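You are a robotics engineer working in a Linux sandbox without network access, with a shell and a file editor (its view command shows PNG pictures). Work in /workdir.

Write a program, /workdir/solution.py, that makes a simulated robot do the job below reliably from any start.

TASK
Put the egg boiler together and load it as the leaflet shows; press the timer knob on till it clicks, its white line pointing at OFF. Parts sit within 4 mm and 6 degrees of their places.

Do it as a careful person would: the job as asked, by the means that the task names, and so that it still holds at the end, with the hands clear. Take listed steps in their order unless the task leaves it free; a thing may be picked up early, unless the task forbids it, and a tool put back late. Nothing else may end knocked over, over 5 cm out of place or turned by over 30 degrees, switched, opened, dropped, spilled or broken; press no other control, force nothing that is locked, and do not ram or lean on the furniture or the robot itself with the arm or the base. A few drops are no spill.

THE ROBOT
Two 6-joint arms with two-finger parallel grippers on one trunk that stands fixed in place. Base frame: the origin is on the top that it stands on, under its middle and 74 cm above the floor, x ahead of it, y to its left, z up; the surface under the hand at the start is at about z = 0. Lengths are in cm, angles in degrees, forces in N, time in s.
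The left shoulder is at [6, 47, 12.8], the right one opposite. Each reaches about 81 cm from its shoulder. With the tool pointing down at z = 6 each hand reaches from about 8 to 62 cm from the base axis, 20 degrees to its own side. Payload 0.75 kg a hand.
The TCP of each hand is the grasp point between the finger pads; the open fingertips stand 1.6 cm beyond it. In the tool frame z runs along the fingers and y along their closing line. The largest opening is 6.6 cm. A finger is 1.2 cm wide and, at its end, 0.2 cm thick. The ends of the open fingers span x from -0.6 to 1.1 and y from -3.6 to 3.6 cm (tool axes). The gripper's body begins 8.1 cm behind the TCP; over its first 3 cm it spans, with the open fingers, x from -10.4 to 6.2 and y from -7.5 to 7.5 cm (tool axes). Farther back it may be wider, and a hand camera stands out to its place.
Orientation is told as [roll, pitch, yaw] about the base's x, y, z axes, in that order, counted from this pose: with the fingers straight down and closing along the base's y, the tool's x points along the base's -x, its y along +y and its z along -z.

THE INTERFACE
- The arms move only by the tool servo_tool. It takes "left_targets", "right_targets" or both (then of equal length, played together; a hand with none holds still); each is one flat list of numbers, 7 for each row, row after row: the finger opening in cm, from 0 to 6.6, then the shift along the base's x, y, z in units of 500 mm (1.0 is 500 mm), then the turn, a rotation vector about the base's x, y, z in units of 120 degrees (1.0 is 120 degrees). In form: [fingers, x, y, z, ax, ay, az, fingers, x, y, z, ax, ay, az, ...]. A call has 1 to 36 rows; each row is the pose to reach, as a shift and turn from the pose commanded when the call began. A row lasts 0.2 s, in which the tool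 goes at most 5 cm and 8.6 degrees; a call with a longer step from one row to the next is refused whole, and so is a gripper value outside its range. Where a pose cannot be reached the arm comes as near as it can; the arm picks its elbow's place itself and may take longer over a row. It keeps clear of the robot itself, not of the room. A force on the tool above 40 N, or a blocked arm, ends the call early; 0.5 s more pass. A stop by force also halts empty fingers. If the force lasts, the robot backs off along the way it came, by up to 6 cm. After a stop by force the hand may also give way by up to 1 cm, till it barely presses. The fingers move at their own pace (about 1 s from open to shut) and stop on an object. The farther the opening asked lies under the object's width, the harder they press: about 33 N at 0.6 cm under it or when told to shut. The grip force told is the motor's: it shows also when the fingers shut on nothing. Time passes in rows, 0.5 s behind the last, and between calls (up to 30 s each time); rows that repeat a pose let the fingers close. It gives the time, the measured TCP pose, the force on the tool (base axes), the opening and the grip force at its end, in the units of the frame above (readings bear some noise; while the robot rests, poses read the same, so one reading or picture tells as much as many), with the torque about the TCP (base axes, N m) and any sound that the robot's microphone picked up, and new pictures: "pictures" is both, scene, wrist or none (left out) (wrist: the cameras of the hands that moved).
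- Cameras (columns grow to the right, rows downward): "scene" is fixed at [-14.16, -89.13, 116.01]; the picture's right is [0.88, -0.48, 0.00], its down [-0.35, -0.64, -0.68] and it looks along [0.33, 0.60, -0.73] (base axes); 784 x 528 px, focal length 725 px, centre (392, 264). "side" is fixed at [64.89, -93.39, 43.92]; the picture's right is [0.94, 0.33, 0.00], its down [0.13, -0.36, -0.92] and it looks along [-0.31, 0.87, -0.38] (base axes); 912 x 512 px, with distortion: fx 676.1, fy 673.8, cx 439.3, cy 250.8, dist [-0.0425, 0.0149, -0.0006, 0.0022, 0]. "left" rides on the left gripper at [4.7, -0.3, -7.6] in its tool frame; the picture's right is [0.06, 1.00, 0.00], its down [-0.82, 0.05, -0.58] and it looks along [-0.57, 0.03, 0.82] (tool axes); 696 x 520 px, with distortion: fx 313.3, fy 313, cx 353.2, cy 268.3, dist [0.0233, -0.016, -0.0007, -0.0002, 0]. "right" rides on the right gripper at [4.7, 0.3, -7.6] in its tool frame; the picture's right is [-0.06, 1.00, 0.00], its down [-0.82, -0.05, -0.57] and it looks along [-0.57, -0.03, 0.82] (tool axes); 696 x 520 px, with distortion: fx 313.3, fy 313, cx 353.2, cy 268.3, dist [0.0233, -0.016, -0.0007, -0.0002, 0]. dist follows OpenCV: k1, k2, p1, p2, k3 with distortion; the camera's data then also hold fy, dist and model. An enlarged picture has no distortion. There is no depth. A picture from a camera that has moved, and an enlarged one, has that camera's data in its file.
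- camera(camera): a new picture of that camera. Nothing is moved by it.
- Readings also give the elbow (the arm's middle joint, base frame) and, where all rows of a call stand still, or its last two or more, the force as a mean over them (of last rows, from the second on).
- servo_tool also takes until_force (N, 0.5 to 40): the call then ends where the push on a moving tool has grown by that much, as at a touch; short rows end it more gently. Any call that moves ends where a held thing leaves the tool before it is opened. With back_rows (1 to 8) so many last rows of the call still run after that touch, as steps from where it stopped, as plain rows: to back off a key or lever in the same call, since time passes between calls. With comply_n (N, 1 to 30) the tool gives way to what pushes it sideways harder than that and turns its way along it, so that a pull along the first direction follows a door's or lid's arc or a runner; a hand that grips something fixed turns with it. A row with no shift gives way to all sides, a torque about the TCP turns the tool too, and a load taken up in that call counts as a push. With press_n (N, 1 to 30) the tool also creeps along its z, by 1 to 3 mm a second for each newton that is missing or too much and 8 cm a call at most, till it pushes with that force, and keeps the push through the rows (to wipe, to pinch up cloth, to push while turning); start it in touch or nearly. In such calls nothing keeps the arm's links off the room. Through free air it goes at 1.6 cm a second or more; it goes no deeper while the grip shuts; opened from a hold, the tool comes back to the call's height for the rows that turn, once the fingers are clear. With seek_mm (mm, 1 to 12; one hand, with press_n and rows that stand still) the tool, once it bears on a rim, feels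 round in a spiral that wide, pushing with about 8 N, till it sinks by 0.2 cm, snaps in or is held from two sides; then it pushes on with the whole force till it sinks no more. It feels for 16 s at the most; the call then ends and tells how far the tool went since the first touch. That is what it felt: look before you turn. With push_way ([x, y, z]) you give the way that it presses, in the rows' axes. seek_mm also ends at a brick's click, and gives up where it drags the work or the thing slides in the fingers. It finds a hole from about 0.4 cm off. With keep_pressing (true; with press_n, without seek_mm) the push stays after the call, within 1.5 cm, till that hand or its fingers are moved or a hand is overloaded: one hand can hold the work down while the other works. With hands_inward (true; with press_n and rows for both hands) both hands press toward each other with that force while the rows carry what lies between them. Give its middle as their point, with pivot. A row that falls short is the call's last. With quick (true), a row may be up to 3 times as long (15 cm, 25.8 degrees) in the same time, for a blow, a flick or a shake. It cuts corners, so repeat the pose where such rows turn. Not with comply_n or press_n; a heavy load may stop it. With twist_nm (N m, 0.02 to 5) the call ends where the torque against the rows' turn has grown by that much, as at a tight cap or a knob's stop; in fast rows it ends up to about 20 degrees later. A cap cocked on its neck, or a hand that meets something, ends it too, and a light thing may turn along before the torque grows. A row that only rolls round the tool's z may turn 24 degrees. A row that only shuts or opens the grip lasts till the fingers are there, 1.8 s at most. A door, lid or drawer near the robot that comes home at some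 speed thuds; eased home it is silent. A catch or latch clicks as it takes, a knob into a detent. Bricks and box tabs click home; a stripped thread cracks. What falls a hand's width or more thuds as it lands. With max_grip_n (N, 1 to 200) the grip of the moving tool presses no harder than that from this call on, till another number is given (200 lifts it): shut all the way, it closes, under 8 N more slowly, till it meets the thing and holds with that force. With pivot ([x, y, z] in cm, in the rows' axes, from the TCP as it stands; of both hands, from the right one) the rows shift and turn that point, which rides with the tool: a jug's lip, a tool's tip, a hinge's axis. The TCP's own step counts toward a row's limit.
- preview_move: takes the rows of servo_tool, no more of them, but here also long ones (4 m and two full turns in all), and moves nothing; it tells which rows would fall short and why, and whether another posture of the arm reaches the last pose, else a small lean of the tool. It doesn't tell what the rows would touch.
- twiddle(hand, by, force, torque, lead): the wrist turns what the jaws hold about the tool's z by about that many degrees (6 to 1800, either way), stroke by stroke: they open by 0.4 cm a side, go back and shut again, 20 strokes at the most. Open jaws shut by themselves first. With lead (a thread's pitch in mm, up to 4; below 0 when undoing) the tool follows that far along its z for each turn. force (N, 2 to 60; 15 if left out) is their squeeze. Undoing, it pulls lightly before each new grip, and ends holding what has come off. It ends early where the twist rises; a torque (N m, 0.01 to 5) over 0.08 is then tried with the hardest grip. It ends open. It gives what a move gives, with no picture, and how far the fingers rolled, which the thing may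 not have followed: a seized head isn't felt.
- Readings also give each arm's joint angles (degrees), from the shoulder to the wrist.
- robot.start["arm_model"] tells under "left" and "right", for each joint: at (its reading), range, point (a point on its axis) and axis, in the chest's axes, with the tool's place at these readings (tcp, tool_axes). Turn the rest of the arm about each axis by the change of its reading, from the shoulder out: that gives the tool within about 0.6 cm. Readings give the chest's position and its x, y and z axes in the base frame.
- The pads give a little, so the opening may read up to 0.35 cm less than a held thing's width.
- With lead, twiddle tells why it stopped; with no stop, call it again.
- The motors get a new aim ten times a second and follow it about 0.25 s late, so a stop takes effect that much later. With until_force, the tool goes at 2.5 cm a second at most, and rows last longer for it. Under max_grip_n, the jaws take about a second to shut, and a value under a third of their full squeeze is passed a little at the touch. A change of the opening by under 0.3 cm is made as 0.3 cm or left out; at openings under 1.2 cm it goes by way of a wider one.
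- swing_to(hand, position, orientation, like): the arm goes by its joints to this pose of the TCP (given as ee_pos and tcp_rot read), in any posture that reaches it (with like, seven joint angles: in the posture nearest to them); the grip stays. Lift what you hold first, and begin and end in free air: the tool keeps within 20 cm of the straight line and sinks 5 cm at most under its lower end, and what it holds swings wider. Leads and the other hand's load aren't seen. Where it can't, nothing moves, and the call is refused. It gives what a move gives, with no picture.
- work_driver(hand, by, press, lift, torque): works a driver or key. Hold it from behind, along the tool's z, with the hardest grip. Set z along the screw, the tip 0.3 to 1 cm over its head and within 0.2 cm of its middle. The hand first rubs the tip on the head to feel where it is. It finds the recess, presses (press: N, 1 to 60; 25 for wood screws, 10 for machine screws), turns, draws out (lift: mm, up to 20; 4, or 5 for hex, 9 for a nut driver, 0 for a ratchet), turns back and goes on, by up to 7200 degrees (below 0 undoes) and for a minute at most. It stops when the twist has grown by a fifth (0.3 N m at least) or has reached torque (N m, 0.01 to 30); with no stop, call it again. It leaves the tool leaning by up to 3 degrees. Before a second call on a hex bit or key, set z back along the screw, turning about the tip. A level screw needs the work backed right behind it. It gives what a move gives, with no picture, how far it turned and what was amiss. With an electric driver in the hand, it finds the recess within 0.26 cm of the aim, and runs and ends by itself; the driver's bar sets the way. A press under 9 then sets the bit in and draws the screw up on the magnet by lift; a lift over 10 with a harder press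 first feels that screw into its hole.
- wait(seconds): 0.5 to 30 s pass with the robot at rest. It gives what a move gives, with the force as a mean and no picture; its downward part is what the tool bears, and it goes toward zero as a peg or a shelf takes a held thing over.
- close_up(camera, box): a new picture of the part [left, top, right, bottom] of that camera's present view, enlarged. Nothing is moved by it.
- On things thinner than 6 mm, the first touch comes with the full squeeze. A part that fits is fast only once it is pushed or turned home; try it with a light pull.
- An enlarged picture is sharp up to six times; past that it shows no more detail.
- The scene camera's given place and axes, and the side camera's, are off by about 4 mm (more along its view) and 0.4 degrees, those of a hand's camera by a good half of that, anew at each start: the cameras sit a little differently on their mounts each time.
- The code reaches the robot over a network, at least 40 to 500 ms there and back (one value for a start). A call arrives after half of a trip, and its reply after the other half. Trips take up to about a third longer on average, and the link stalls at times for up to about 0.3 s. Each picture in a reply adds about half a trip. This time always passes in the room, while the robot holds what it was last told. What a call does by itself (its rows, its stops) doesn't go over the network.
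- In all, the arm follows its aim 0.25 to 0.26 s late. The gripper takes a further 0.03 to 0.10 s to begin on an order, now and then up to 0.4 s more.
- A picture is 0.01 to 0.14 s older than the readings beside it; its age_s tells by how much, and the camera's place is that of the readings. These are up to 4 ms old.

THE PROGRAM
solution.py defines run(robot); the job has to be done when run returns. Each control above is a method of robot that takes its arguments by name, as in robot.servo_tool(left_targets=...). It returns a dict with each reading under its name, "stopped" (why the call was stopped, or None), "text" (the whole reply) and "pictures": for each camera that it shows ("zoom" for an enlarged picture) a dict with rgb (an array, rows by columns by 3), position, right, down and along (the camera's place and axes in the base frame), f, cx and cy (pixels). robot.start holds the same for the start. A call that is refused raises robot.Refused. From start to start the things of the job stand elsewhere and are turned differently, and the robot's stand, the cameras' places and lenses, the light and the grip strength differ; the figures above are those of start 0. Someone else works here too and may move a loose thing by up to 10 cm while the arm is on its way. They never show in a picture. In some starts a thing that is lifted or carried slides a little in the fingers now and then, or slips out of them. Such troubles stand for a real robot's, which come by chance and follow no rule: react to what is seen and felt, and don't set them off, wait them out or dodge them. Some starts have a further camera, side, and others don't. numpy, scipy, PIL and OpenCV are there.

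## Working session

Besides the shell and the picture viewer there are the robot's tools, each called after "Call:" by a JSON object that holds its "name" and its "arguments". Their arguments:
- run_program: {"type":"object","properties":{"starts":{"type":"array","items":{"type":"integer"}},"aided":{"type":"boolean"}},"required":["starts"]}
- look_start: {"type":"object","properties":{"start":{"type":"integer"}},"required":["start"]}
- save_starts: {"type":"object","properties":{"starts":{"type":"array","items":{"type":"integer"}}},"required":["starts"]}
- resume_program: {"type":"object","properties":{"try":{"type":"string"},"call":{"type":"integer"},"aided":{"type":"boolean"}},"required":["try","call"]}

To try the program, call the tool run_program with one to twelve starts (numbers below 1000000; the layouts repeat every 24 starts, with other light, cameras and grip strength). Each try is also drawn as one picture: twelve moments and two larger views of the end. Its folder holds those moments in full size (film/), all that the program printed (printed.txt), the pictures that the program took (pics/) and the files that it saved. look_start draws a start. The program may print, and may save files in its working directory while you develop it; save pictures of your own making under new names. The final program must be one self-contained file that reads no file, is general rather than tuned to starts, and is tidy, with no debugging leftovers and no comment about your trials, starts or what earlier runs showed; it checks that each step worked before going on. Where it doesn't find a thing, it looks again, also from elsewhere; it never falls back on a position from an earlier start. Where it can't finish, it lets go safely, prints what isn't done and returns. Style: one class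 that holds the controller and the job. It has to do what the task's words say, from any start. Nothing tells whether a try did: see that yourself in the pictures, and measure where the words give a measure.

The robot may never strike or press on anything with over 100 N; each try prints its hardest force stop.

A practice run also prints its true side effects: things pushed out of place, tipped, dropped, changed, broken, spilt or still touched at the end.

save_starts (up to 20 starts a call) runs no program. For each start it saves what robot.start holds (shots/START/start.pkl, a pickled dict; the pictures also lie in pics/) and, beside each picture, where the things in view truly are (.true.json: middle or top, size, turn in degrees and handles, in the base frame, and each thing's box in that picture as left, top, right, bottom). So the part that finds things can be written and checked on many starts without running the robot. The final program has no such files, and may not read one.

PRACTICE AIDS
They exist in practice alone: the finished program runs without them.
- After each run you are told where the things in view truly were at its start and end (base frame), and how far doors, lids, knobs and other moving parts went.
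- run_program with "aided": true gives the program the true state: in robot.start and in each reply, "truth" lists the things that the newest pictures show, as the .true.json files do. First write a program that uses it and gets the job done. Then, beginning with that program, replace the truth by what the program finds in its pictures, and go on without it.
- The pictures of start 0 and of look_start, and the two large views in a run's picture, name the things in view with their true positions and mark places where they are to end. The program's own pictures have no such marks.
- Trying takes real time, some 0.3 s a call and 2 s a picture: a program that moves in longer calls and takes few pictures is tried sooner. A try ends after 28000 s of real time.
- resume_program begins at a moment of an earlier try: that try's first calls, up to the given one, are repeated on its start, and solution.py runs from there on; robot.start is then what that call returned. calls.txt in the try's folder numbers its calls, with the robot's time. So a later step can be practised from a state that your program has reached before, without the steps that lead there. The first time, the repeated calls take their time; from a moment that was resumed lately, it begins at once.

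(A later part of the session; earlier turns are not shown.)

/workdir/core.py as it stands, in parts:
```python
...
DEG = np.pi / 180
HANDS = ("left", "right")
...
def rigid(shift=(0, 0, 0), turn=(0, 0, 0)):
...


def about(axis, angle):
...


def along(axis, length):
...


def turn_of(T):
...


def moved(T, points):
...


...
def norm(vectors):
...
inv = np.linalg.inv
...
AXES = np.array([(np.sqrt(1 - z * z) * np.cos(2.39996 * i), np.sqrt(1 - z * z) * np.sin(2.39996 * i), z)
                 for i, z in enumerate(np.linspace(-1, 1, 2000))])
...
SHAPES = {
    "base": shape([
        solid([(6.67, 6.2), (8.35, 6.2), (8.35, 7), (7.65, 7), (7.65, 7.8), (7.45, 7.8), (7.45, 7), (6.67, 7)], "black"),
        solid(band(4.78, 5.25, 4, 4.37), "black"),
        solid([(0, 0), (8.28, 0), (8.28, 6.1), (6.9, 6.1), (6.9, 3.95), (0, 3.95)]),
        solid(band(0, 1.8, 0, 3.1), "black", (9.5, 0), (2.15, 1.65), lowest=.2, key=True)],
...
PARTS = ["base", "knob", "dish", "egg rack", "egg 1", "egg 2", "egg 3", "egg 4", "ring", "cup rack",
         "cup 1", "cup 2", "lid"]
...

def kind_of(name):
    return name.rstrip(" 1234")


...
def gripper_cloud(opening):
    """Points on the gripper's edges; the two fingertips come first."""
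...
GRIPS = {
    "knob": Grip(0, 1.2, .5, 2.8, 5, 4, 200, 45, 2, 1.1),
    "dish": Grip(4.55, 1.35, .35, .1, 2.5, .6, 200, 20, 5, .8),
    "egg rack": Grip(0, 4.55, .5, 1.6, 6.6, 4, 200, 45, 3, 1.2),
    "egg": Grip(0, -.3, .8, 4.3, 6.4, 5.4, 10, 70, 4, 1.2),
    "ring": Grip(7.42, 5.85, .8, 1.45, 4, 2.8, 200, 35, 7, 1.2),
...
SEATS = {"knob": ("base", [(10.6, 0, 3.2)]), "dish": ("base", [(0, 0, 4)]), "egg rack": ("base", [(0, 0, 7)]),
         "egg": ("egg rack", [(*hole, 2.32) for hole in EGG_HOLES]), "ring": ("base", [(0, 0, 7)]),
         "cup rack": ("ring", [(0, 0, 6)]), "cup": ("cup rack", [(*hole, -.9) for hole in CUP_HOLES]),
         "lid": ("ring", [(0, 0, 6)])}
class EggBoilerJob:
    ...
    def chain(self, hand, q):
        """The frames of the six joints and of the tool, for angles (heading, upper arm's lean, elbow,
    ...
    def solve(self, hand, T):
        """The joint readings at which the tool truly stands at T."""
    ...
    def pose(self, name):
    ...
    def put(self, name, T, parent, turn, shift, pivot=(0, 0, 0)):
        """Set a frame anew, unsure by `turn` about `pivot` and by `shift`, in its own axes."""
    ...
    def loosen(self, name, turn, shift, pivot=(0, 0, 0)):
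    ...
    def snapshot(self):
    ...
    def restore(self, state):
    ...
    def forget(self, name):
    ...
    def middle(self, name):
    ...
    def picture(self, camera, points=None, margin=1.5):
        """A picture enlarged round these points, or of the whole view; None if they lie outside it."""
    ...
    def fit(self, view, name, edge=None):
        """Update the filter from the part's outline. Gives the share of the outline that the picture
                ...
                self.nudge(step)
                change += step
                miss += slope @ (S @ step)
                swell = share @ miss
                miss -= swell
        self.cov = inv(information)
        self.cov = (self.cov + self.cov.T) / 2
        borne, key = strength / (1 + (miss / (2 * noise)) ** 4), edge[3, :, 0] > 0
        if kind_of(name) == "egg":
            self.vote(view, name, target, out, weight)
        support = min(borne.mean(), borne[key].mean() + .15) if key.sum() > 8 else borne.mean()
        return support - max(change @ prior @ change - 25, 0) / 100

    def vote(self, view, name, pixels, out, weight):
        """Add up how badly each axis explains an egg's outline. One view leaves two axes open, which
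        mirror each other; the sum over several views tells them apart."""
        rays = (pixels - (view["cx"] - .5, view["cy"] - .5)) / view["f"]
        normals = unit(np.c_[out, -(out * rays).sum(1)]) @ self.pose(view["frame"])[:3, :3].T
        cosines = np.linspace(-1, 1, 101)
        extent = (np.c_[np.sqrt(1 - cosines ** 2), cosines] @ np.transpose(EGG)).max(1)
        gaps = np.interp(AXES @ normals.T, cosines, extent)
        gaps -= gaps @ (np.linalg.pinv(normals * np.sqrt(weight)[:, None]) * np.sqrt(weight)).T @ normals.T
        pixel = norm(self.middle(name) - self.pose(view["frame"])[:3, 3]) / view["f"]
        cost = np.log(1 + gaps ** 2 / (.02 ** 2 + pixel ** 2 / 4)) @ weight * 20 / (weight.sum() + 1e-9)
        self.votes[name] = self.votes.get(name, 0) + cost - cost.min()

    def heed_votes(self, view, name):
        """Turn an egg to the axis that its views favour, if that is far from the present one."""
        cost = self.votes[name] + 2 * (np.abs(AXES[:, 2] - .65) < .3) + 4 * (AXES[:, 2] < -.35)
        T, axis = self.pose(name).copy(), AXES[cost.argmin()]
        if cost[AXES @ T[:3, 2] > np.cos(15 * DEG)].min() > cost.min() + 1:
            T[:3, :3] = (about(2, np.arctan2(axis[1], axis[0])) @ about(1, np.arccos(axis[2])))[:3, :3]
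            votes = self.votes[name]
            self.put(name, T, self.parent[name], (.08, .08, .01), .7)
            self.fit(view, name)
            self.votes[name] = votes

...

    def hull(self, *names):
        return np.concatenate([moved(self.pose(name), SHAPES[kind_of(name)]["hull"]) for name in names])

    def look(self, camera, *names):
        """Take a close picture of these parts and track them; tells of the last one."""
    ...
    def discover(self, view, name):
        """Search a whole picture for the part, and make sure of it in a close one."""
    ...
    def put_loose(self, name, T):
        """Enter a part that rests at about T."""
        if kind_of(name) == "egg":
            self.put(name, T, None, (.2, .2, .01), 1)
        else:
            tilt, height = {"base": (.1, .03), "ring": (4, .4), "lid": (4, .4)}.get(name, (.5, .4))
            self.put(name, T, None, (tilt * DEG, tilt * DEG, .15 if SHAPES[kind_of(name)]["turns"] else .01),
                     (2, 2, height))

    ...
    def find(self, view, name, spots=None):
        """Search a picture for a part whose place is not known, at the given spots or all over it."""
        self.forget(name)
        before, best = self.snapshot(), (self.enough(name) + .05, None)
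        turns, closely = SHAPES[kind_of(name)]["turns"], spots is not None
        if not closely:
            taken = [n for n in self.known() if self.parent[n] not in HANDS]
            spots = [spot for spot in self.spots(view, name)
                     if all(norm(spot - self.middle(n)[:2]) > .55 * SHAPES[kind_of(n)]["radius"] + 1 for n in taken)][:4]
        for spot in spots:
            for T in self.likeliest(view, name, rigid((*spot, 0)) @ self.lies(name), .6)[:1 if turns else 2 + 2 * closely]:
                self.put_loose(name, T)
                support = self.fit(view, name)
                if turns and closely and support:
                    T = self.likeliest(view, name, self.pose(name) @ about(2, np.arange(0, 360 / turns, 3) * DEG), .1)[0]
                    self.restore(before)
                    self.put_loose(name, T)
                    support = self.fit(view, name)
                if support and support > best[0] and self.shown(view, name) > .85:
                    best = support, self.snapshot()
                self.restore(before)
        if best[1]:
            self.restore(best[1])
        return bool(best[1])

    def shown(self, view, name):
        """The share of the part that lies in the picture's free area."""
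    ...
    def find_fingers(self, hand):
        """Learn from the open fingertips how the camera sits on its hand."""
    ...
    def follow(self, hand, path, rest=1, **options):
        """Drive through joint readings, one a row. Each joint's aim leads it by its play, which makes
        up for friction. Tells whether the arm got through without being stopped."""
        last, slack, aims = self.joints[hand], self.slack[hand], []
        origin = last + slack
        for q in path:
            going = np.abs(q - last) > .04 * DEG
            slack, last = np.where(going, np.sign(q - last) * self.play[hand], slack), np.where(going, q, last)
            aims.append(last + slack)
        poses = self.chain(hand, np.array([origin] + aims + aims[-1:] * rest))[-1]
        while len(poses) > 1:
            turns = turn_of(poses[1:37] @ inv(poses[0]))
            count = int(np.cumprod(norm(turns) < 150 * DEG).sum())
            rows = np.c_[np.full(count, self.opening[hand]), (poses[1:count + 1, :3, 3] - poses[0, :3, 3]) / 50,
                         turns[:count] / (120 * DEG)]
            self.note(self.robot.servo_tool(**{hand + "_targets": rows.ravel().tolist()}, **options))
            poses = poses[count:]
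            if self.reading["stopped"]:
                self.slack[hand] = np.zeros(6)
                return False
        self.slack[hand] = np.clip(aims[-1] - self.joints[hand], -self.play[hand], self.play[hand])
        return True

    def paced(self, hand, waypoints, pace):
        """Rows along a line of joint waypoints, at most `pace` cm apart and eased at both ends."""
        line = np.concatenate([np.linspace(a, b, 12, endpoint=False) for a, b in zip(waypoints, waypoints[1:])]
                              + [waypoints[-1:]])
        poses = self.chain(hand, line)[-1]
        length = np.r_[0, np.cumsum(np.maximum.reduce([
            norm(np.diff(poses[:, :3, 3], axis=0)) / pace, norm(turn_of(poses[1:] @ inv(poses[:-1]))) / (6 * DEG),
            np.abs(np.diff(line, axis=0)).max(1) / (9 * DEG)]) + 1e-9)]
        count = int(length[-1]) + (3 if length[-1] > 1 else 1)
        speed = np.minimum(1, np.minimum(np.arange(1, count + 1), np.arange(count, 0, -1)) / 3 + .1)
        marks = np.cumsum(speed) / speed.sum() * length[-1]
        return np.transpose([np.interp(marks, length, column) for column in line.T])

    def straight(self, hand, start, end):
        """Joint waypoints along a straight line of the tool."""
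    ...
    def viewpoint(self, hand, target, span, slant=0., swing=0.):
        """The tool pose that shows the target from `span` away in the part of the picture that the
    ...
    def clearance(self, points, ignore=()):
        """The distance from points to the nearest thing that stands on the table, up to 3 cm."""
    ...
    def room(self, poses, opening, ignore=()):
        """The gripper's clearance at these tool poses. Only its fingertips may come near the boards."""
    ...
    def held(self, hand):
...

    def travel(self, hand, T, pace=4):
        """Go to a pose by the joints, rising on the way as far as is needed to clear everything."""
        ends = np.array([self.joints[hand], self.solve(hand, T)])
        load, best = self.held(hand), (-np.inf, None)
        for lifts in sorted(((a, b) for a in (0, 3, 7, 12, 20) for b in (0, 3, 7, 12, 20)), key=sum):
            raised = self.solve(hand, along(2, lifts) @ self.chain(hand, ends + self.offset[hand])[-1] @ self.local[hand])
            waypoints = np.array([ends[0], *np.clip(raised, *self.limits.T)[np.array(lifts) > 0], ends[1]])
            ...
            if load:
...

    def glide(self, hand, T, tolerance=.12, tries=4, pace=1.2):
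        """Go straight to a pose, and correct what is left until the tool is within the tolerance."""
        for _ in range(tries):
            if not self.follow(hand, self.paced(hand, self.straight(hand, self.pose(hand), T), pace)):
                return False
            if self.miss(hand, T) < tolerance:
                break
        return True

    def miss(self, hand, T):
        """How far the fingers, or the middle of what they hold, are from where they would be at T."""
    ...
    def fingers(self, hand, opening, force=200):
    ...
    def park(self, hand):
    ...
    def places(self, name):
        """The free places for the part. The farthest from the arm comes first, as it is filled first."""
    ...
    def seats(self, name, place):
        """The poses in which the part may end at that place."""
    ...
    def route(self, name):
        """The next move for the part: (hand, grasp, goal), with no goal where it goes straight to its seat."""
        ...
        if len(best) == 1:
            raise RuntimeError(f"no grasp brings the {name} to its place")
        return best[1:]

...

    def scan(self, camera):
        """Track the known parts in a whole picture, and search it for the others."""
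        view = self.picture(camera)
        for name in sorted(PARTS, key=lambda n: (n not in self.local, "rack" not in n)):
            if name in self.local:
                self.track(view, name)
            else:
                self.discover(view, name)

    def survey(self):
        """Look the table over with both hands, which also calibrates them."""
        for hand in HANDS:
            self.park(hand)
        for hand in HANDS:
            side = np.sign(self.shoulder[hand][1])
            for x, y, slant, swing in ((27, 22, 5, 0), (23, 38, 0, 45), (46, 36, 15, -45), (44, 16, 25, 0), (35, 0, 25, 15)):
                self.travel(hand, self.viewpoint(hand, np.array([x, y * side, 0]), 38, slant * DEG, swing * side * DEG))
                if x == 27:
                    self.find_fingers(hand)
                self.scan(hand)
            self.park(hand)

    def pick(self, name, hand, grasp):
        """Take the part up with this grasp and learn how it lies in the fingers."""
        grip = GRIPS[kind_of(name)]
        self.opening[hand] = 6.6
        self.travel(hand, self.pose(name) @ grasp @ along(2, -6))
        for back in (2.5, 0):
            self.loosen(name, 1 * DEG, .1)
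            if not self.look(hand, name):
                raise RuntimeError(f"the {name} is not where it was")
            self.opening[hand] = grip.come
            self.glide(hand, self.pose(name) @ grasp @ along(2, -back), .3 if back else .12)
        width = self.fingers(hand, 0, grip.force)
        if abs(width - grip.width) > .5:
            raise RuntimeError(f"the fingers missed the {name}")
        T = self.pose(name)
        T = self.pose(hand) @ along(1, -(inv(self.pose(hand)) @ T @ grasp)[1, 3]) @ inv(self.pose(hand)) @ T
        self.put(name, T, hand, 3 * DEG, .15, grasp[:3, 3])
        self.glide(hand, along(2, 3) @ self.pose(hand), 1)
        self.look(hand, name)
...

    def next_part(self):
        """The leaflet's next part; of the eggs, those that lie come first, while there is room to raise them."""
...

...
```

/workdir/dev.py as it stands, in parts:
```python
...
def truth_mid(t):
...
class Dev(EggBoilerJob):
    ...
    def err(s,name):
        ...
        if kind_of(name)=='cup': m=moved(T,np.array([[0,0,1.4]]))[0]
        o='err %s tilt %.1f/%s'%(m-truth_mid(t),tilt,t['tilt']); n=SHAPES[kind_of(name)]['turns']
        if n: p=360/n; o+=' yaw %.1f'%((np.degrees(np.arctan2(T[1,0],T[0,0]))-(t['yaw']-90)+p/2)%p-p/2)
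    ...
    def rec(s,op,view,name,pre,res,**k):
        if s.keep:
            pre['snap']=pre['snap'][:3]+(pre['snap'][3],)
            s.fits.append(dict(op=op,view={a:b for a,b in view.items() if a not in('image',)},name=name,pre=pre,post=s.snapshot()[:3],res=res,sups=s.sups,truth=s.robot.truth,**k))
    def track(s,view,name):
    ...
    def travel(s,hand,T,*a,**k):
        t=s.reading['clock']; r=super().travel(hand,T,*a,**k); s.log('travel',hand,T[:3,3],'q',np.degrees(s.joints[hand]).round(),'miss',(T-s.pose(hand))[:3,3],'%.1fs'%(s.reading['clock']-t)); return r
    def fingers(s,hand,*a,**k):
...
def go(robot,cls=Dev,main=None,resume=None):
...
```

```bash
cd /workdir; python3 - <<'E'
s=open('core.py').read()
def rep(a,b,n=1):
    global s
    assert s.count(a)==n,(a,s.count(a)); s=s.replace(a,b)
def swap(start,end,new):
    global s
    i=s.index(start); k=s.index(end,i); s=s[:i]+new+s[k:]
rep('''        if kind_of(name) == "egg":
            self.vote(view''','''        if name in self.votes:
            self.vote(view''')
rep('self.votes[name] = self.votes.get(name, 0) + cost - cost.min()','self.votes[name] = self.votes[name] + cost')
swap('    def heed_votes','    def hull(self','''    def match(self, view, name):
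        """Fit the part. An egg is then turned to the axis that its views favour, if that is another."""
        support = self.fit(view, name)
        if support and name in self.votes:
            votes, T = self.votes[name], self.pose(name).copy()
            if votes[AXES @ T[:3, 2] > np.cos(12 * DEG)].min() > votes.min() + 1:
                x, y, z = AXES[votes.argmin()]
                T[:3, :3] = (about(2, np.arctan2(y, x)) @ about(1, np.arccos(z)))[:3, :3]
                self.put(name, T, self.parent[name], (.08, .08, .01), .7)
                support = self.fit(view, name)
                self.votes[name] = votes
        return support

    def unsettle(self, name, shift):
        """Allow for a part's having moved by about `shift`. What stands flat on the table stays flat."""
        model, free = SHAPES[kind_of(name)], kind_of(name) == "egg" or bool(self.parent[name])
        self.loosen(name, np.array([free, free, model["turns"] > 0]) * shift / model["radius"],
                    np.array([1, 1, free]) * shift, model["middle"])

    def track(self, view, name):
        """Fit a known part: True if it is there or close by, False if not, None if the view cannot tell."""
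        before = self.snapshot()
        for shift in (0, .7):
            self.unsettle(name, shift)
            support = self.match(view, name)
            if support and support > self.enough(name) + .15 * shift:
                return True
            self.restore(before)
            if support is None:
                return None
        return False

    @staticmethod
    def enough(name):
        return {"ring": .3, "lid": .3, "base": .4, "egg": .6}.get(kind_of(name), .5)

''')
rep('''            self.put(name, T, None, (.2, .2, .01), 1)
''','''            self.put(name, T, None, (.2, .2, .01), 1)
            self.votes[name] = 2. * (np.abs(AXES[:, 2] - .65) < .3) + 4 * (AXES[:, 2] < -.35)
''')
rep('[:1 if turns else 2 + 2 * closely]:\n                self.put_loose(name, T)\n                support = self.fit(view, name)','[:1 if turns else 2]:\n                self.put_loose(name, T)\n                support = self.match(view, name)')
# follow
rep('''            poses = poses[count:]
            if self.reading["stopped"]:''','''            poses = poses[count:]
            if self.reading["stopped"] or norm((self.chain(hand, self.joints[hand])[-1] - poses[0])[:3, 3]) > 4:''')
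rep('/ (6 * DEG),','/ (7 * DEG),')
swap('    def travel(self','    def glide(self','''    def raised(self, hand, poses, lifts):
        """Joint readings for these poses when lifted, drawn in as far as the arm's reach needs."""
        poses = along(2, lifts) @ poses
        wrist = moved(poses, np.array([[0, 0, -self.links[2]]]))[:, 0] - self.shoulder[hand]
        return np.clip(self.solve(hand, rigid(-wrist * np.maximum(1 - 58 / norm(wrist), 0)[:, None]) @ poses),
                       *self.limits.T)

    def travel(self, hand, T, pace=4):
        """Go to a pose by the joints, rising on the way as far as is needed to clear everything, also
        what may have been moved unseen."""
        ends, load, best = np.array([self.pose(hand), T]), self.held(hand), (-np.inf, None)
        other = moved(self.pose(other_of(hand)), np.array([(0, 0, -4), (-2, 0, -11), (0, 0, -20)]))
        for lifts in sorted(((a, b) for a in (0, 3, 7, 12, 20) for b in (0, 3, 7, 12, 20)), key=sum):
            waypoints = np.array([self.joints[hand], *self.raised(hand, ends, lifts)[np.array(lifts) > 0], self.solve(hand, T)])
            line = np.r_[waypoints[:1], self.paced(hand, waypoints, 1.5)]
            poses = self.chain(hand, line + self.offset[hand])[-1] @ self.local[hand]
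            points, gaps = moved(poses, gripper_cloud(self.opening[hand])), self.room(poses, self.opening[hand])
            if load:
                carried = moved(poses @ self.local[load], SHAPES[kind_of(load)]["hull"])
                points, gaps = np.hstack([points, carried]), np.minimum(gaps, self.clearance(carried).min(1))
            gaps = np.minimum(gaps, norm(points[:, ::5, None] - other).min((1, 2)) - 8)
            from_ends, lowest = poses[:, None, :3, 3] - ends[:, :3, 3], points[..., 2].min(1)
            wanted = np.minimum(2, (np.minimum(gaps[[0, -1]], 1) - .2 + .25 * norm(from_ends)).min(1))
            floor = np.minimum(11, (lowest[[0, -1]] - .5 + .5 * norm(from_ends[..., :2])).min(1))
            spare = min((gaps - wanted).min(), (lowest - floor).min() / 4)
            if spare > best[0] + .05:
                best = spare, waypoints
            if spare >= 0:
                break
        self.drive(hand, best[1], pace, 2)

    def drive(self, hand, waypoints, pace, rest=1):
        if not self.follow(hand, self.paced(hand, waypoints, pace), rest):
            raise Setback(f"the {hand} arm was stopped: {self.reading['stopped']}")

''')
rep('''            if not self.follow(hand, self.paced(hand, self.straight(hand, self.pose(hand), T), pace)):
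                return False
            if self.miss(hand, T) < tolerance:
                break
        return True
''','''            if self.miss(hand, T) > tolerance:
                self.drive(hand, self.straight(hand, self.pose(hand), T), pace)
''')
rep('tolerance=.12, tries=4','tolerance=.12, tries=5')
rep('''def kind_of(name):
    return name.rstrip(" 1234")
''','''Setback = RuntimeError


def kind_of(name):
    return name.rstrip(" 1234")


def other_of(hand):
    return HANDS[hand == "left"]
''')
rep('raise RuntimeError(f"no grasp','raise Setback(f"no grasp')
swap('    def scan(self','    def next_part(','''    def scan(self, camera):
        """Track the loose parts in a whole picture, and search it for those that are missing."""
        view = self.picture(camera)
        for name in sorted(PARTS, key=lambda n: (n not in self.local, "rack" not in n)):
            if name not in self.local:
                self.discover(view, name)
            elif kind_of(name) != "egg":
                self.track(view, name)
            elif name not in self.done and self.shown(view, name) > .9:
                self.look(camera, name)

    def survey(self):
        """Look the table over with both hands, which also calibrates them."""
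        for hand in HANDS:
            self.park(hand)
        for hand in HANDS:
            side = np.sign(self.shoulder[hand][1])
            for x, y, slant, swing in ((27, 22, 5, 0), (23, 38, 0, 45), (46, 36, 15, -45), (44, 16, 25, 0), (35, 0, 25, 15)):
                self.travel(hand, self.viewpoint(hand, np.array([x, y * side, 0]), 38, slant * DEG, swing * side * DEG))
                if x == 27:
                    self.find_fingers(hand)
                self.scan(hand)
            self.park(hand)

    def locate(self, name, hand):
        """Find a part anew: from where this hand is, from above its last place, then all over the table."""
        near = self.middle(name) * (1, 1, 0) if name in self.local else None
        self.forget(name)
        for slant, swing in ((None, 0), (5, 0), (30, 45), (30, -45)) if near is not None else ():
            if slant:
                self.travel(hand, self.viewpoint(hand, near, 38, slant * DEG, swing * DEG))
            if self.discover(self.picture(hand), name):
                return
        self.survey()
        if name not in self.local:
            raise Setback(f"the {name} is nowhere to be seen")

    def watch(self, name):
        """Track a part and what it is to rest on with both hands' cameras. Tells whether one shows it."""
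        names = {"base": 0, SEATS[kind_of(name)][0]: 0, name: 0}
        return any([self.look(hand, *names) for hand in HANDS])

    def approach(self, name):
        """Bring a hand before the part, planning anew until a close look bears the plan out."""
        for _ in range(5):
            hand, grasp, stop = self.route(name)
            planned, post = self.pose(name), self.viewpoint(other_of(hand), self.places(name)[0] + (0, 0, 2), 36, 55 * DEG)
            if self.miss(other_of(hand), post) > 5:
                self.travel(other_of(hand), post)
            self.travel(hand, planned @ grasp @ along(2, -6))
            self.unsettle(name, .1)
            if not self.look(hand, name):
                self.locate(name, hand)
            elif norm(turn_of(inv(planned) @ self.pose(name))) < 8 * DEG and norm((planned - self.pose(name))[:3, 3]) < 1.5:
                return hand, grasp, stop
        raise Setback(f"the {name} is not seen from close by")

    def pick(self, name, hand, grasp):
        """Take the part up with this grasp and learn how it lies in the fingers."""
        grip = GRIPS[kind_of(name)]
        self.opening[hand] = grip.come
        self.glide(hand, self.pose(name) @ grasp @ along(2, -2.5), .25)
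        self.unsettle(name, .05)
        if not self.look(hand, name):
            raise Setback(f"the {name} is not where it was")
        self.glide(hand, self.pose(name) @ grasp)
        if abs(self.fingers(hand, 0, grip.force) - grip.width) > .5:
            raise Setback(f"the fingers missed the {name}")
        T = self.pose(name)
        T = self.pose(hand) @ along(1, -(inv(self.pose(hand)) @ T @ grasp)[1, 3]) @ inv(self.pose(hand)) @ T
        self.put(name, T, hand, 3 * DEG, .15, grasp[:3, 3])
        self.votes.pop(name, None)
        self.glide(hand, along(2, 3) @ self.pose(hand), 1)
        self.look(hand, name)

    def place(self, name, hand, stop=None):
        """Carry the held part to its seat, or to a stop on the way there, and let go of it."""
        grip, support = GRIPS[kind_of(name)], SEATS[kind_of(name)][0]
        goals, self.gaps = self.seats(name, self.places(name)[0]) if stop is None else stop[None], {}
        plan = self.plan(name, None, goals, [hand], inv(self.local[name])[None])
        if not plan:
            raise Setback(f"the {name} cannot be brought to its place")
        seat = inv(self.pose(support)) @ plan[3]

        def aim(height):
            return along(2, height) @ self.pose(support) @ seat @ inv(self.local[name])

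        def check():
            self.unsettle(name, .05)
            self.watch(name)

        self.travel(hand, aim(grip.above), 3)
        check()
        for _ in range(4):
            self.glide(hand, aim(grip.enters), .2, 2, .6)
            check()
            self.glide(hand, aim(grip.enters), .1, 5, .6)
            if name == "knob" and stop is None:
                self.press(hand)
                break
            self.glide(hand, aim(.1), .1, 1, .6)
            check()
            if (self.pose(hand) - aim(0))[2, 3] < .5:
                self.glide(hand, aim(.05), .08, 5, .6)
                break
        check()
        self.fingers(hand, grip.go)
        self.put(name, self.pose(support) @ seat, support, 2 * DEG, (.2, .2, .1))
        if kind_of(name) == "egg":
            self.votes[name] = 6. * (AXES @ self.pose(name)[:3, 2] < .9)
            self.unsettle(name, .3)
        self.glide(hand, self.pose(hand) @ along(2, -4), 1)
        self.fingers(hand, 6.6)
        self.watch(name)

    def press(self, hand):
        self.follow(hand, [self.joints[hand]] * 15, press_n=25, seek_mm=4, push_way=[0, 0, -1])

    def install(self, name):
        for _ in range(3):
            if name not in self.local:
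                self.locate(name, None)
            hand, grasp, stop = self.approach(name)
            self.pick(name, hand, grasp)
            self.place(name, hand, stop)
            if stop is None:
                break
        self.done.append(name)

''')
open('core.py','w').write(s)
s=open('dev.py').read()
rep("pre['snap']=pre['snap'][:3]+(pre['snap'][3],)\n","pre['snap']=pre['snap'][:3]+({k:v.astype(np.float32) for k,v in pre['snap'][3].items()},pre['snap'][4])\n")
rep("""        o='err %s tilt %.1f/%s'%(m-truth_mid(t),tilt,t['tilt'])""","""        o='err %s tilt %.1f/%s'%(m-truth_mid(t),tilt,t['tilt'])""")
rep("t=s.reading['clock']; r=super().travel(hand,T,*a,**k);","t=s.reading['clock']; t0=time.process_time(); r=super().travel(hand,T,*a,**k);")
rep("'%.1fs'%(s.reading['clock']-t))","'%.1fs cpu %.1f'%(s.reading['clock']-t,time.process_time()-t0))")
open('dev.py','w').write(s)
E
cat > solution.py <<'E'
import sys; sys.path.insert(0,'/workdir')
import dev
def run(robot): dev.go(robot,main=dev.Dev.survey)
E
python3 -c "import dev"
```

```text
(no output)
```

Call:
{"name": "run_program", "arguments": {"starts": [0,1,5,17,19,23], "aided": true}}

```text
start 0: the program ran to its end; ended at 70 s after 45 calls; force stops 0; side effects: none; picture: runs/011_start0/film.png
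truly, at the start (base frame, cm): egg boiler base middle [37.0, 0.0, 3.9], turned -90.0 degrees; water dish middle [26.2, -39.7, 1.6], turned 11.0 degrees; red egg rack middle [29.3, 19.5, 3.4], turned -90.0 degrees; white egg middle [19.3, 47.0, 2.1], turned -174.0 degrees; white egg middle [31.9, 40.4, 4.3], turned -90.0 degrees; white egg middle [17.3, 30.6, 2.2], turned 89.0 degrees; white egg middle [31.9, 33.6, 4.3], turned -90.0 degrees; steam ring middle [50.9, 42.9, 4.0], turned -137.0 degrees; white cup rack middle [27.4, -19.5, 3.1], turned -90.0 degrees; poaching cup middle [43.5, 21.0, 2.2], turned -90.0 degrees; poaching cup middle [45.2, 13.2, 2.2], turned 102.0 degrees; boiler lid middle [50.6, -36.0, 5.0], turned 55.0 degrees; timer knob middle [40.7, -12.2, 1.7], turned -37.0 degrees; green drying board middle [37.5, 28.0, 1.2], turned -90.0 degrees; green drying board middle [35.7, -27.7, 0.4], turned -90.0 degrees; egg boiler leaflet middle [66.6, -1.6, 13.3], turned -90.0 degrees
truly, at the end (base frame, cm): egg boiler base middle [37.0, 0.0, 3.9], turned -90.0 degrees; water dish middle [26.2, -39.7, 1.6], turned 11.0 degrees; red egg rack middle [29.3, 19.5, 3.4], turned -90.0 degrees; white egg middle [19.3, 47.0, 2.1], turned -174.0 degrees; white egg middle [31.9, 40.4, 4.3], turned -90.0 degrees; white egg middle [17.3, 30.6, 2.2], turned 89.0 degrees; white egg middle [31.9, 33.6, 4.3], turned -90.0 degrees; steam ring middle [50.9, 42.9, 4.0], turned -137.0 degrees; white cup rack middle [27.4, -19.5, 3.1], turned -90.0 degrees; poaching cup middle [43.5, 21.0, 2.2], turned -90.0 degrees; poaching cup middle [45.2, 13.2, 2.2], turned 102.0 degrees; boiler lid middle [50.6, -36.0, 5.0], turned 55.0 degrees; timer knob middle [40.7,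 -12.2, 1.7], turned -37.0 degrees; red napkin middle [30.8, -57.2, 2.1], its own corners [[31.3, -55.2, 0.1], [40.4, -59.6, 0.2], [37.1, -49.0, 0.1], [20.7, -53.4, 0.1]], 33% lying open; green drying board middle [37.5, 28.0, 1.2], turned -90.0 degrees; green drying board middle [35.7, -27.7, 0.4], turned -90.0 degrees
e [0.69] err [ 0.54  0.28 -0.21] tilt 0.4/0
[44 z30] track right cup 2 True [0.73] err [0.39 0.28 0.01] tilt 0.4/0
[44 z30] track right lid True [0.7] err [ 0.61 -0.12  0.09] tilt 0.9/0
[45 z30] travel right [ 26.  -43.   27.8] q [ 13. -17.  95.  -3. 102.   4.] miss [ 0.25  0.02 -0.51] 4.3s cpu 0.0
[45 z30] MISSING cup rack
offsets {'left': array([ 0.87, -0.09, -0.1 , -0.75,  0.  , -1.32]), 'right': array([-1.44, -0.62,  0.33,  2.74, -0.8 , -4.43])}
real 99 s {'servo_tool': 28, 'close_up': 30}

start 1: the program ran to its end; ended at 66 s after 43 calls; force stops 0; side effects: none; picture: runs/011_start1/film.png
truly, at the start (base frame, cm): egg boiler base middle [37.0, 0.0, 3.9], turned -90.0 degrees; water dish middle [27.8, -35.3, 1.6], turned 160.0 degrees; red egg rack middle [30.6, 19.9, 3.4], turned -94.0 degrees; white egg middle [18.9, 42.4, 2.9], turned -30.0 degrees; white egg middle [31.9, 40.4, 4.3], turned -90.0 degrees; white egg middle [17.6, 16.5, 2.9], turned -104.0 degrees; white egg middle [31.9, 33.6, 4.3], turned -90.0 degrees; steam ring middle [51.5, 41.7, 4.0], turned -95.0 degrees; white cup rack middle [29.3, -19.8, 3.1], turned -90.0 degrees; poaching cup middle [43.5, 21.0, 2.2], turned -90.0 degrees; poaching cup middle [50.0, 15.5, 2.2], turned -90.0 degrees; boiler lid middle [51.2, -31.7, 5.0], turned 97.0 degrees; timer knob middle [51.3, 3.4, 0.9], turned 2.0 degrees; red napkin middle [30.8, -57.2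, 2.1], its own corners [[31.3, -55.2, 0.1], [40.4, -59.6, 0.2], [37.1, -49.0, 0.1], [20.7, -53.4, 0.1]], 33% lying open; green drying board middle [37.5, -28.0, 0.4], turned -90.0 degrees; green drying board middle [37.5, 28.0, 1.2], turned -90.0 degrees
truly, at the end (base frame, cm): egg boiler base middle [37.0, 0.0, 3.9], turned -90.0 degrees; water dish middle [27.8, -35.3, 1.6], turned 160.0 degrees; red egg rack middle [30.6, 19.9, 3.4], turned -94.0 degrees; white egg middle [18.9, 42.4, 2.9], turned -30.0 degrees; white egg middle [31.9, 40.4, 4.3], turned -90.0 degrees; white egg middle [17.6, 16.5, 2.9], turned -104.0 degrees; white egg middle [31.9, 33.6, 4.3], turned -90.0 degrees; steam ring middle [51.5, 41.7, 4.0], turned -95.0 degrees; white cup rack middle [29.3, -19.8, 3.1], turned -90.0 degrees; poaching cup middle [43.5, 21.0, 2.2], turned -90.0 degrees; poaching cup middle [50.0, 15.5, 2.2], turned -90.0 degrees; boiler lid middle [51.2, -31.7, 5.0], turned 97.0 degrees; timer knob middle [51.3, 3.4, 0.9], turned 2.0 degrees; red napkin middle [30.8, -57.2, 2.1], its own corners [[31.3, -55.2, 0.1], [40.4, -59.6, 0.2], [37.1, -49.0, 0.1], [20.7, -53.4, 0.1]], 33% lying open; green drying board middle [37.5, 28.0, 1.2], turned -90.0 degrees; green drying board middle [37.5, -28.0, 0.4], turned -90.0 degrees
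 cup 2 True [0.81] err [ 0.27  0.62 -0.23] tilt 0.2/0
[42 z28] track right lid True [0.73] err [0.64 0.23 0.18] tilt 1.0/0
[42 z28] find right cup rack False [0.21, 0.19, 0.15, 0.9] 
[43 z28] travel right [ 25.99 -43.    27.8 ] q [ 11. -18.  96.  -1. 102.  -1.] miss [ 0.35 -0.08 -0.65] 4.2s cpu 0.0
[43 z28] MISSING cup rack
offsets {'left': array([ 0.13, -0.17,  0.37,  1.88,  0.2 , -1.  ]), 'right': array([-0.33,  0.01, -0.77,  1.42, -0.44,  1.31])}
real 91 s {'servo_tool': 28, 'close_up': 27}

start 5: the program ran to its end; ended at 78 s after 44 calls; force stops 0; side effects: none; picture: runs/011_start5/film.png
truly, at the start (base frame, cm): egg boiler base middle [36.4, -0.1, 3.9], turned -93.0 degrees; water dish middle [25.8, -38.4, 1.6], turned -88.0 degrees; red egg rack middle [29.3, 19.5, 3.4], turned -90.0 degrees; white egg middle [16.1, 37.1, 2.2], turned -89.0 degrees; white egg middle [31.9, 40.4, 4.3], turned -90.0 degrees; white egg middle [16.5, 29.7, 2.9], turned 33.0 degrees; white egg middle [31.9, 33.6, 4.3], turned -90.0 degrees; steam ring middle [50.4, 41.3, 4.0], turned -142.0 degrees; white cup rack middle [26.8, -20.2, 3.1], turned -88.0 degrees; poaching cup middle [43.5, 21.0, 2.2], turned -90.0 degrees; poaching cup middle [50.0, 15.5, 2.2], turned -90.0 degrees; boiler lid middle [50.5, -42.3, 4.7], turned 118.0 degrees; timer knob middle [37.6, -17.1, 1.7], turned -13.0 degrees; green drying board middle [37.5, 28.0, 1.2], turned -90.0 degrees; green drying board middle [35.4, -28.0, 0.4], turned -88.0 degrees; egg boiler leaflet middle [66.1, 4.6, 13.3], turned -92.0 degrees
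truly, at the end (base frame, cm): egg boiler base middle [36.4, -0.1, 3.9], turned -93.0 degrees; water dish middle [25.8, -38.4, 1.6], turned -88.0 degrees; red egg rack middle [29.3, 19.5, 3.4], turned -90.0 degrees; white egg middle [16.1, 37.1, 2.2], turned -89.0 degrees; white egg middle [31.9, 40.4, 4.3], turned -90.0 degrees; white egg middle [16.5, 29.7, 2.9], turned 33.0 degrees; white egg middle [31.9, 33.6, 4.3], turned -90.0 degrees; steam ring middle [50.4, 41.3, 4.0], turned -142.0 degrees; white cup rack middle [26.8, -20.2, 3.1], turned -88.0 degrees; poaching cup middle [43.5, 21.0, 2.2], turned -90.0 degrees; poaching cup middle [50.0, 15.5, 2.2], turned -90.0 degrees; boiler lid middle [50.5, -42.3, 4.7], turned 118.0 degrees; timer knob middle [37.6, -17.1, 1.7], turned -13.0 degrees; red napkin middle [30.8, -57.2, 2.1], its own corners [[31.3, -55.2, 0.1], [40.4, -59.6, 0.2], [37.1, -49.0, 0.1], [20.7, -53.4, 0.1]], 33% lying open; green drying board middle [35.4, -28.0, 0.4], turned -88.0 degrees; green drying board middle [37.5, 28.0, 1.2], turned -90.0 degrees
ack right ring True [0.35] err [ 0.3   0.23 -0.07] tilt 5.0/4
[43 z29] track right cup 1 True [0.9] err [ 0.07  0.11 -0.04] tilt 0.2/0
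[43 z29] track right cup 2 True [0.88] err [ 0.16  0.01 -0.13] tilt 0.5/0
[44 z29] travel right [ 25.99 -43.02  27.8 ] q [ 11. -18.  96.   2. 101.   0.] miss [ 0.26 -0.24 -0.5 ] 4.3s cpu 0.0
offsets {'left': array([-2.1 ,  0.11, -0.04,  4.46, -0.87,  2.21]), 'right': array([ 0.5 , -0.28, -0.09, -1.42,  0.2 ,  0.19])}
real 95 s {'servo_tool': 30, 'close_up': 30}

start 17: the program ran to its end; ended at 68 s after 45 calls; force stops 0; side effects: none; picture: runs/011_start17/film.png
truly, at the start (base frame, cm): egg boiler base middle [35.8, -0.2, 3.9], turned 83.0 degrees; water dish middle [27.5, -38.0, 1.6], turned -90.0 degrees; red egg rack middle [29.3, 19.5, 3.4], turned -90.0 degrees; white egg middle [15.1, 35.3, 2.2], turned -83.0 degrees; white egg middle [31.9, 40.4, 4.3], turned -90.0 degrees; white egg middle [17.6, 28.8, 2.9], turned -29.0 degrees; white egg middle [31.9, 33.6, 4.3], turned -90.0 degrees; steam ring middle [48.4, 41.0, 4.1], turned -118.0 degrees; white cup rack middle [29.3, -19.8, 3.1], turned -90.0 degrees; poaching cup middle [40.8, 20.0, 2.2], turned 174.0 degrees; poaching cup middle [50.0, 15.5, 2.2], turned -90.0 degrees; boiler lid middle [50.7, -32.1, 5.0], turned -170.0 degrees; timer knob middle [51.0, -19.4, 1.7], turned -82.0 degrees; green drying board middle [37.5, 28.0, 1.2], turned -90.0 degrees; green drying board middle [37.5, -28.0, 0.4], turned -90.0 degrees; egg boiler leaflet middle [66.6, 1.4, 13.3], turned -89.0 degrees
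truly, at the end (base frame, cm): egg boiler base middle [35.8, -0.2, 3.9], turned 83.0 degrees; water dish middle [27.5, -38.0, 1.6], turned -90.0 degrees; red egg rack middle [29.3, 19.5, 3.4], turned -90.0 degrees; white egg middle [15.1, 35.3, 2.2], turned -83.0 degrees; white egg middle [31.9, 40.4, 4.3], turned -90.0 degrees; white egg middle [17.6, 28.8, 2.9], turned -29.0 degrees; white egg middle [31.9, 33.6, 4.3], turned -90.0 degrees; steam ring middle [48.4, 41.0, 4.1], turned -118.0 degrees; white cup rack middle [29.3, -19.8, 3.1], turned -90.0 degrees; poaching cup middle [40.8, 20.0, 2.2], turned 174.0 degrees; poaching cup middle [50.0, 15.5, 2.2], turned -90.0 degrees; boiler lid middle [50.7, -32.1, 5.0], turned -170.0 degrees; timer knob middle [51.0, -19.4, 1.7], turned -82.0 degrees; red napkin middle [30.8, -57.2, 2.1], its own corners [[31.3, -55.2, 0.1], [40.4, -59.6, 0.2], [37.1, -49.0, 0.1], [20.7, -53.4, 0.1]], 33% lying open; green drying board middle [37.5, 28.0, 1.2], turned -90.0 degrees; green drying board middle [37.5, -28.0, 0.4], turned -90.0 degrees
ack right cup 1 True [0.89] err [ 0.19 -0.47  0.1 ] tilt 0.3/0
[44 z30] track right cup 2 True [0.92] err [ 0.34 -0.55  0.04] tilt 0.6/0
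[44 z30] track right lid True [0.85] err [-0.4  -0.73  0.37] tilt 1.3/0
[45 z30] travel right [ 26.   -43.    27.79] q [ 13. -18.  96.  -1.  99.  -3.] miss [ 0.41 -0.17 -0.58] 4.0s cpu 0.0
offsets {'left': array([ 0.08,  0.3 , -0.48, -0.46,  0.17, -4.94]), 'right': array([-1.68, -0.37,  0.01,  1.82,  2.26,  2.85])}
real 94 s {'servo_tool': 28, 'close_up': 31}

start 19: the program ran to its end; ended at 68 s after 43 calls; force stops 0; side effects: none; picture: runs/011_start19/film.png
truly, at the start (base frame, cm): egg boiler base middle [35.3, 0.5, 3.9], turned -93.0 degrees; water dish middle [26.3, -35.5, 1.6], turned 150.0 degrees; red egg rack middle [29.3, 19.5, 3.4], turned -90.0 degrees; white egg middle [19.7, 43.2, 2.7], turned -91.0 degrees; white egg middle [27.3, 49.3, 2.3], turned 176.0 degrees; white egg middle [17.3, 22.3, 2.9], turned 132.0 degrees; white egg middle [31.9, 33.6, 4.3], turned -90.0 degrees; steam ring middle [51.3, 36.8, 4.2], turned -125.0 degrees; white cup rack middle [29.3, -19.8, 3.1], turned -90.0 degrees; poaching cup middle [43.5, 21.0, 2.2], turned -90.0 degrees; poaching cup middle [51.3, 12.8, 2.2], turned 179.0 degrees; boiler lid middle [47.8, -31.3, 5.0], turned 93.0 degrees; timer knob middle [42.8, -12.6, 1.7], turned -80.0 degrees; green drying board middle [37.5, 28.0, 1.2], turned -90.0 degrees; green drying board middle [37.5, -28.0, 0.4], turned -90.0 degrees; egg boiler leaflet middle [65.5, 0.0, 13.3], turned -90.0 degrees
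truly, at the end (base frame, cm): egg boiler base middle [35.3, 0.5, 3.9], turned -93.0 degrees; water dish middle [26.3, -35.5, 1.6], turned 150.0 degrees; red egg rack middle [29.3, 19.5, 3.4], turned -90.0 degrees; white egg middle [19.7, 43.2, 2.7], turned -91.0 degrees; white egg middle [27.3, 49.3, 2.3], turned 176.0 degrees; white egg middle [17.3, 22.3, 2.9], turned 132.0 degrees; white egg middle [31.9, 33.6, 4.3], turned -90.0 degrees; steam ring middle [51.3, 36.8, 4.2], turned -125.0 degrees; white cup rack middle [29.3, -19.8, 3.1], turned -90.0 degrees; poaching cup middle [43.5, 21.0, 2.2], turned -90.0 degrees; poaching cup middle [51.3, 12.8, 2.2], turned 179.0 degrees; boiler lid middle [47.8, -31.3, 5.0], turned 93.0 degrees; timer knob middle [42.8, -12.6, 1.7], turned -80.0 degrees; red napkin middle [30.8, -57.1, 2.1], its own corners [[31.3, -55.2, 0.1], [40.4, -59.5, 0.2], [37.2, -49.0, 0.1], [20.7, -53.4, 0.1]], 33% lying open; green drying board middle [37.5, 28.0, 1.2], turned -90.0 degrees; green drying board middle [37.5, -28.0, 0.4], turned -90.0 degrees
ack right cup 1 True [0.85] err [ 0.47  0.02 -0.22] tilt 0.4/0
[42 z28] track right cup 2 True [0.75] err [ 0.6  -0.08 -0.28] tilt 0.2/0
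[42 z28] track right lid True [0.64] err [ 0.14 -0.39 -0.03] tilt 0.6/0
[43 z28] travel right [ 25.98 -43.02  27.8 ] q [ 11. -18.  95.   2. 102.   2.] miss [ 0.25 -0.   -0.62] 3.9s cpu 0.0
offsets {'left': array([ 0.06,  0.32, -0.51,  0.69, -0.06, -1.32]), 'right': array([ 0.18,  0.03, -0.16, -1.98, -0.03, -2.29])}
real 98 s {'servo_tool': 29, 'close_up': 27}

start 23: the program ran to its end; ended at 85 s after 42 calls; force stops 0; side effects: none; picture: runs/011_start23/film.png
truly, at the start (base frame, cm): egg boiler base middle [38.6, 1.2, 3.9], turned 92.0 degrees; water dish middle [27.5, -38.0, 1.6], turned -90.0 degrees; red egg rack middle [29.3, 19.5, 3.4], turned -90.0 degrees; white egg middle [19.0, 37.2, 2.9], turned 107.0 degrees; white egg middle [31.9, 40.4, 4.3], turned -90.0 degrees; white egg middle [15.1, 15.3, 2.9], turned 40.0 degrees; white egg middle [38.8, 29.0, 2.9], turned -88.0 degrees; steam ring middle [56.2, 33.9, 4.0], turned 178.0 degrees; white cup rack middle [26.8, -19.6, 3.1], turned 92.0 degrees; poaching cup middle [43.5, 21.0, 2.2], turned -90.0 degrees; poaching cup middle [50.0, 15.5, 2.2], turned -90.0 degrees; boiler lid middle [54.9, -36.9, 4.9], turned 52.0 degrees; timer knob middle [50.0, -11.8, 1.7], turned 118.0 degrees; green drying board middle [37.5, 28.0, 1.2], turned -90.0 degrees; green drying board middle [37.5, -28.0, 0.4], turned -90.0 degrees; egg boiler leaflet middle [66.5, -1.6, 13.3], turned -88.0 degrees
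truly, at the end (base frame, cm): egg boiler base middle [38.6, 1.2, 3.9], turned 92.0 degrees; water dish middle [27.5, -38.0, 1.6], turned -90.0 degrees; red egg rack middle [29.3, 19.5, 3.4], turned -90.0 degrees; white egg middle [19.0, 37.2, 2.9], turned 107.0 degrees; white egg middle [31.9, 40.4, 4.3], turned -90.0 degrees; white egg middle [15.1, 15.3, 2.9], turned 40.0 degrees; white egg middle [38.8, 29.0, 2.9], turned -88.0 degrees; steam ring middle [56.2, 33.9, 4.0], turned 178.0 degrees; white cup rack middle [26.8, -19.6, 3.1], turned 92.0 degrees; poaching cup middle [43.5, 21.0, 2.2], turned -90.0 degrees; poaching cup middle [50.0, 15.5, 2.2], turned -90.0 degrees; boiler lid middle [54.9, -36.9, 4.9], turned 52.0 degrees; timer knob middle [50.0, -11.8, 1.7], turned 118.0 degrees; red napkin middle [30.8, -57.2, 2.1], its own corners [[31.3, -55.2, 0.1], [40.4, -59.6, 0.2], [37.1, -49.0, 0.1], [20.7, -53.4, 0.1]], 33% lying open; green drying board middle [37.5, 28.0, 1.2], turned -90.0 degrees; green drying board middle [37.5, -28.0, 0.4], turned -90.0 degrees
0
[40 z26] track right lid True [0.76] err [ 0.55  0.42 -0.11] tilt 4.8/5
[40 z26] find right ring True [0.41, 0.14, 0.25, 0.17] err [ 0.04  0.75 -0.2 ] tilt 3.3/5
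[42 z27] travel right [ 26.01 -42.99  27.81] q [ 12. -18.  95.  -2. 105.  -3.] miss [ 0.4  -0.11 -0.63] 6.6s cpu 0.0
[42 z27] MISSING base
[42 z27] MISSING ring
offsets {'left': array([-0.59,  0.4 ,  0.43,  3.65,  0.82,  0.28]), 'right': array([ 0.09, -0.15,  0.53,  2.15, -2.95,  3.73])}
real 102 s {'servo_tool': 33, 'close_up': 32}
```

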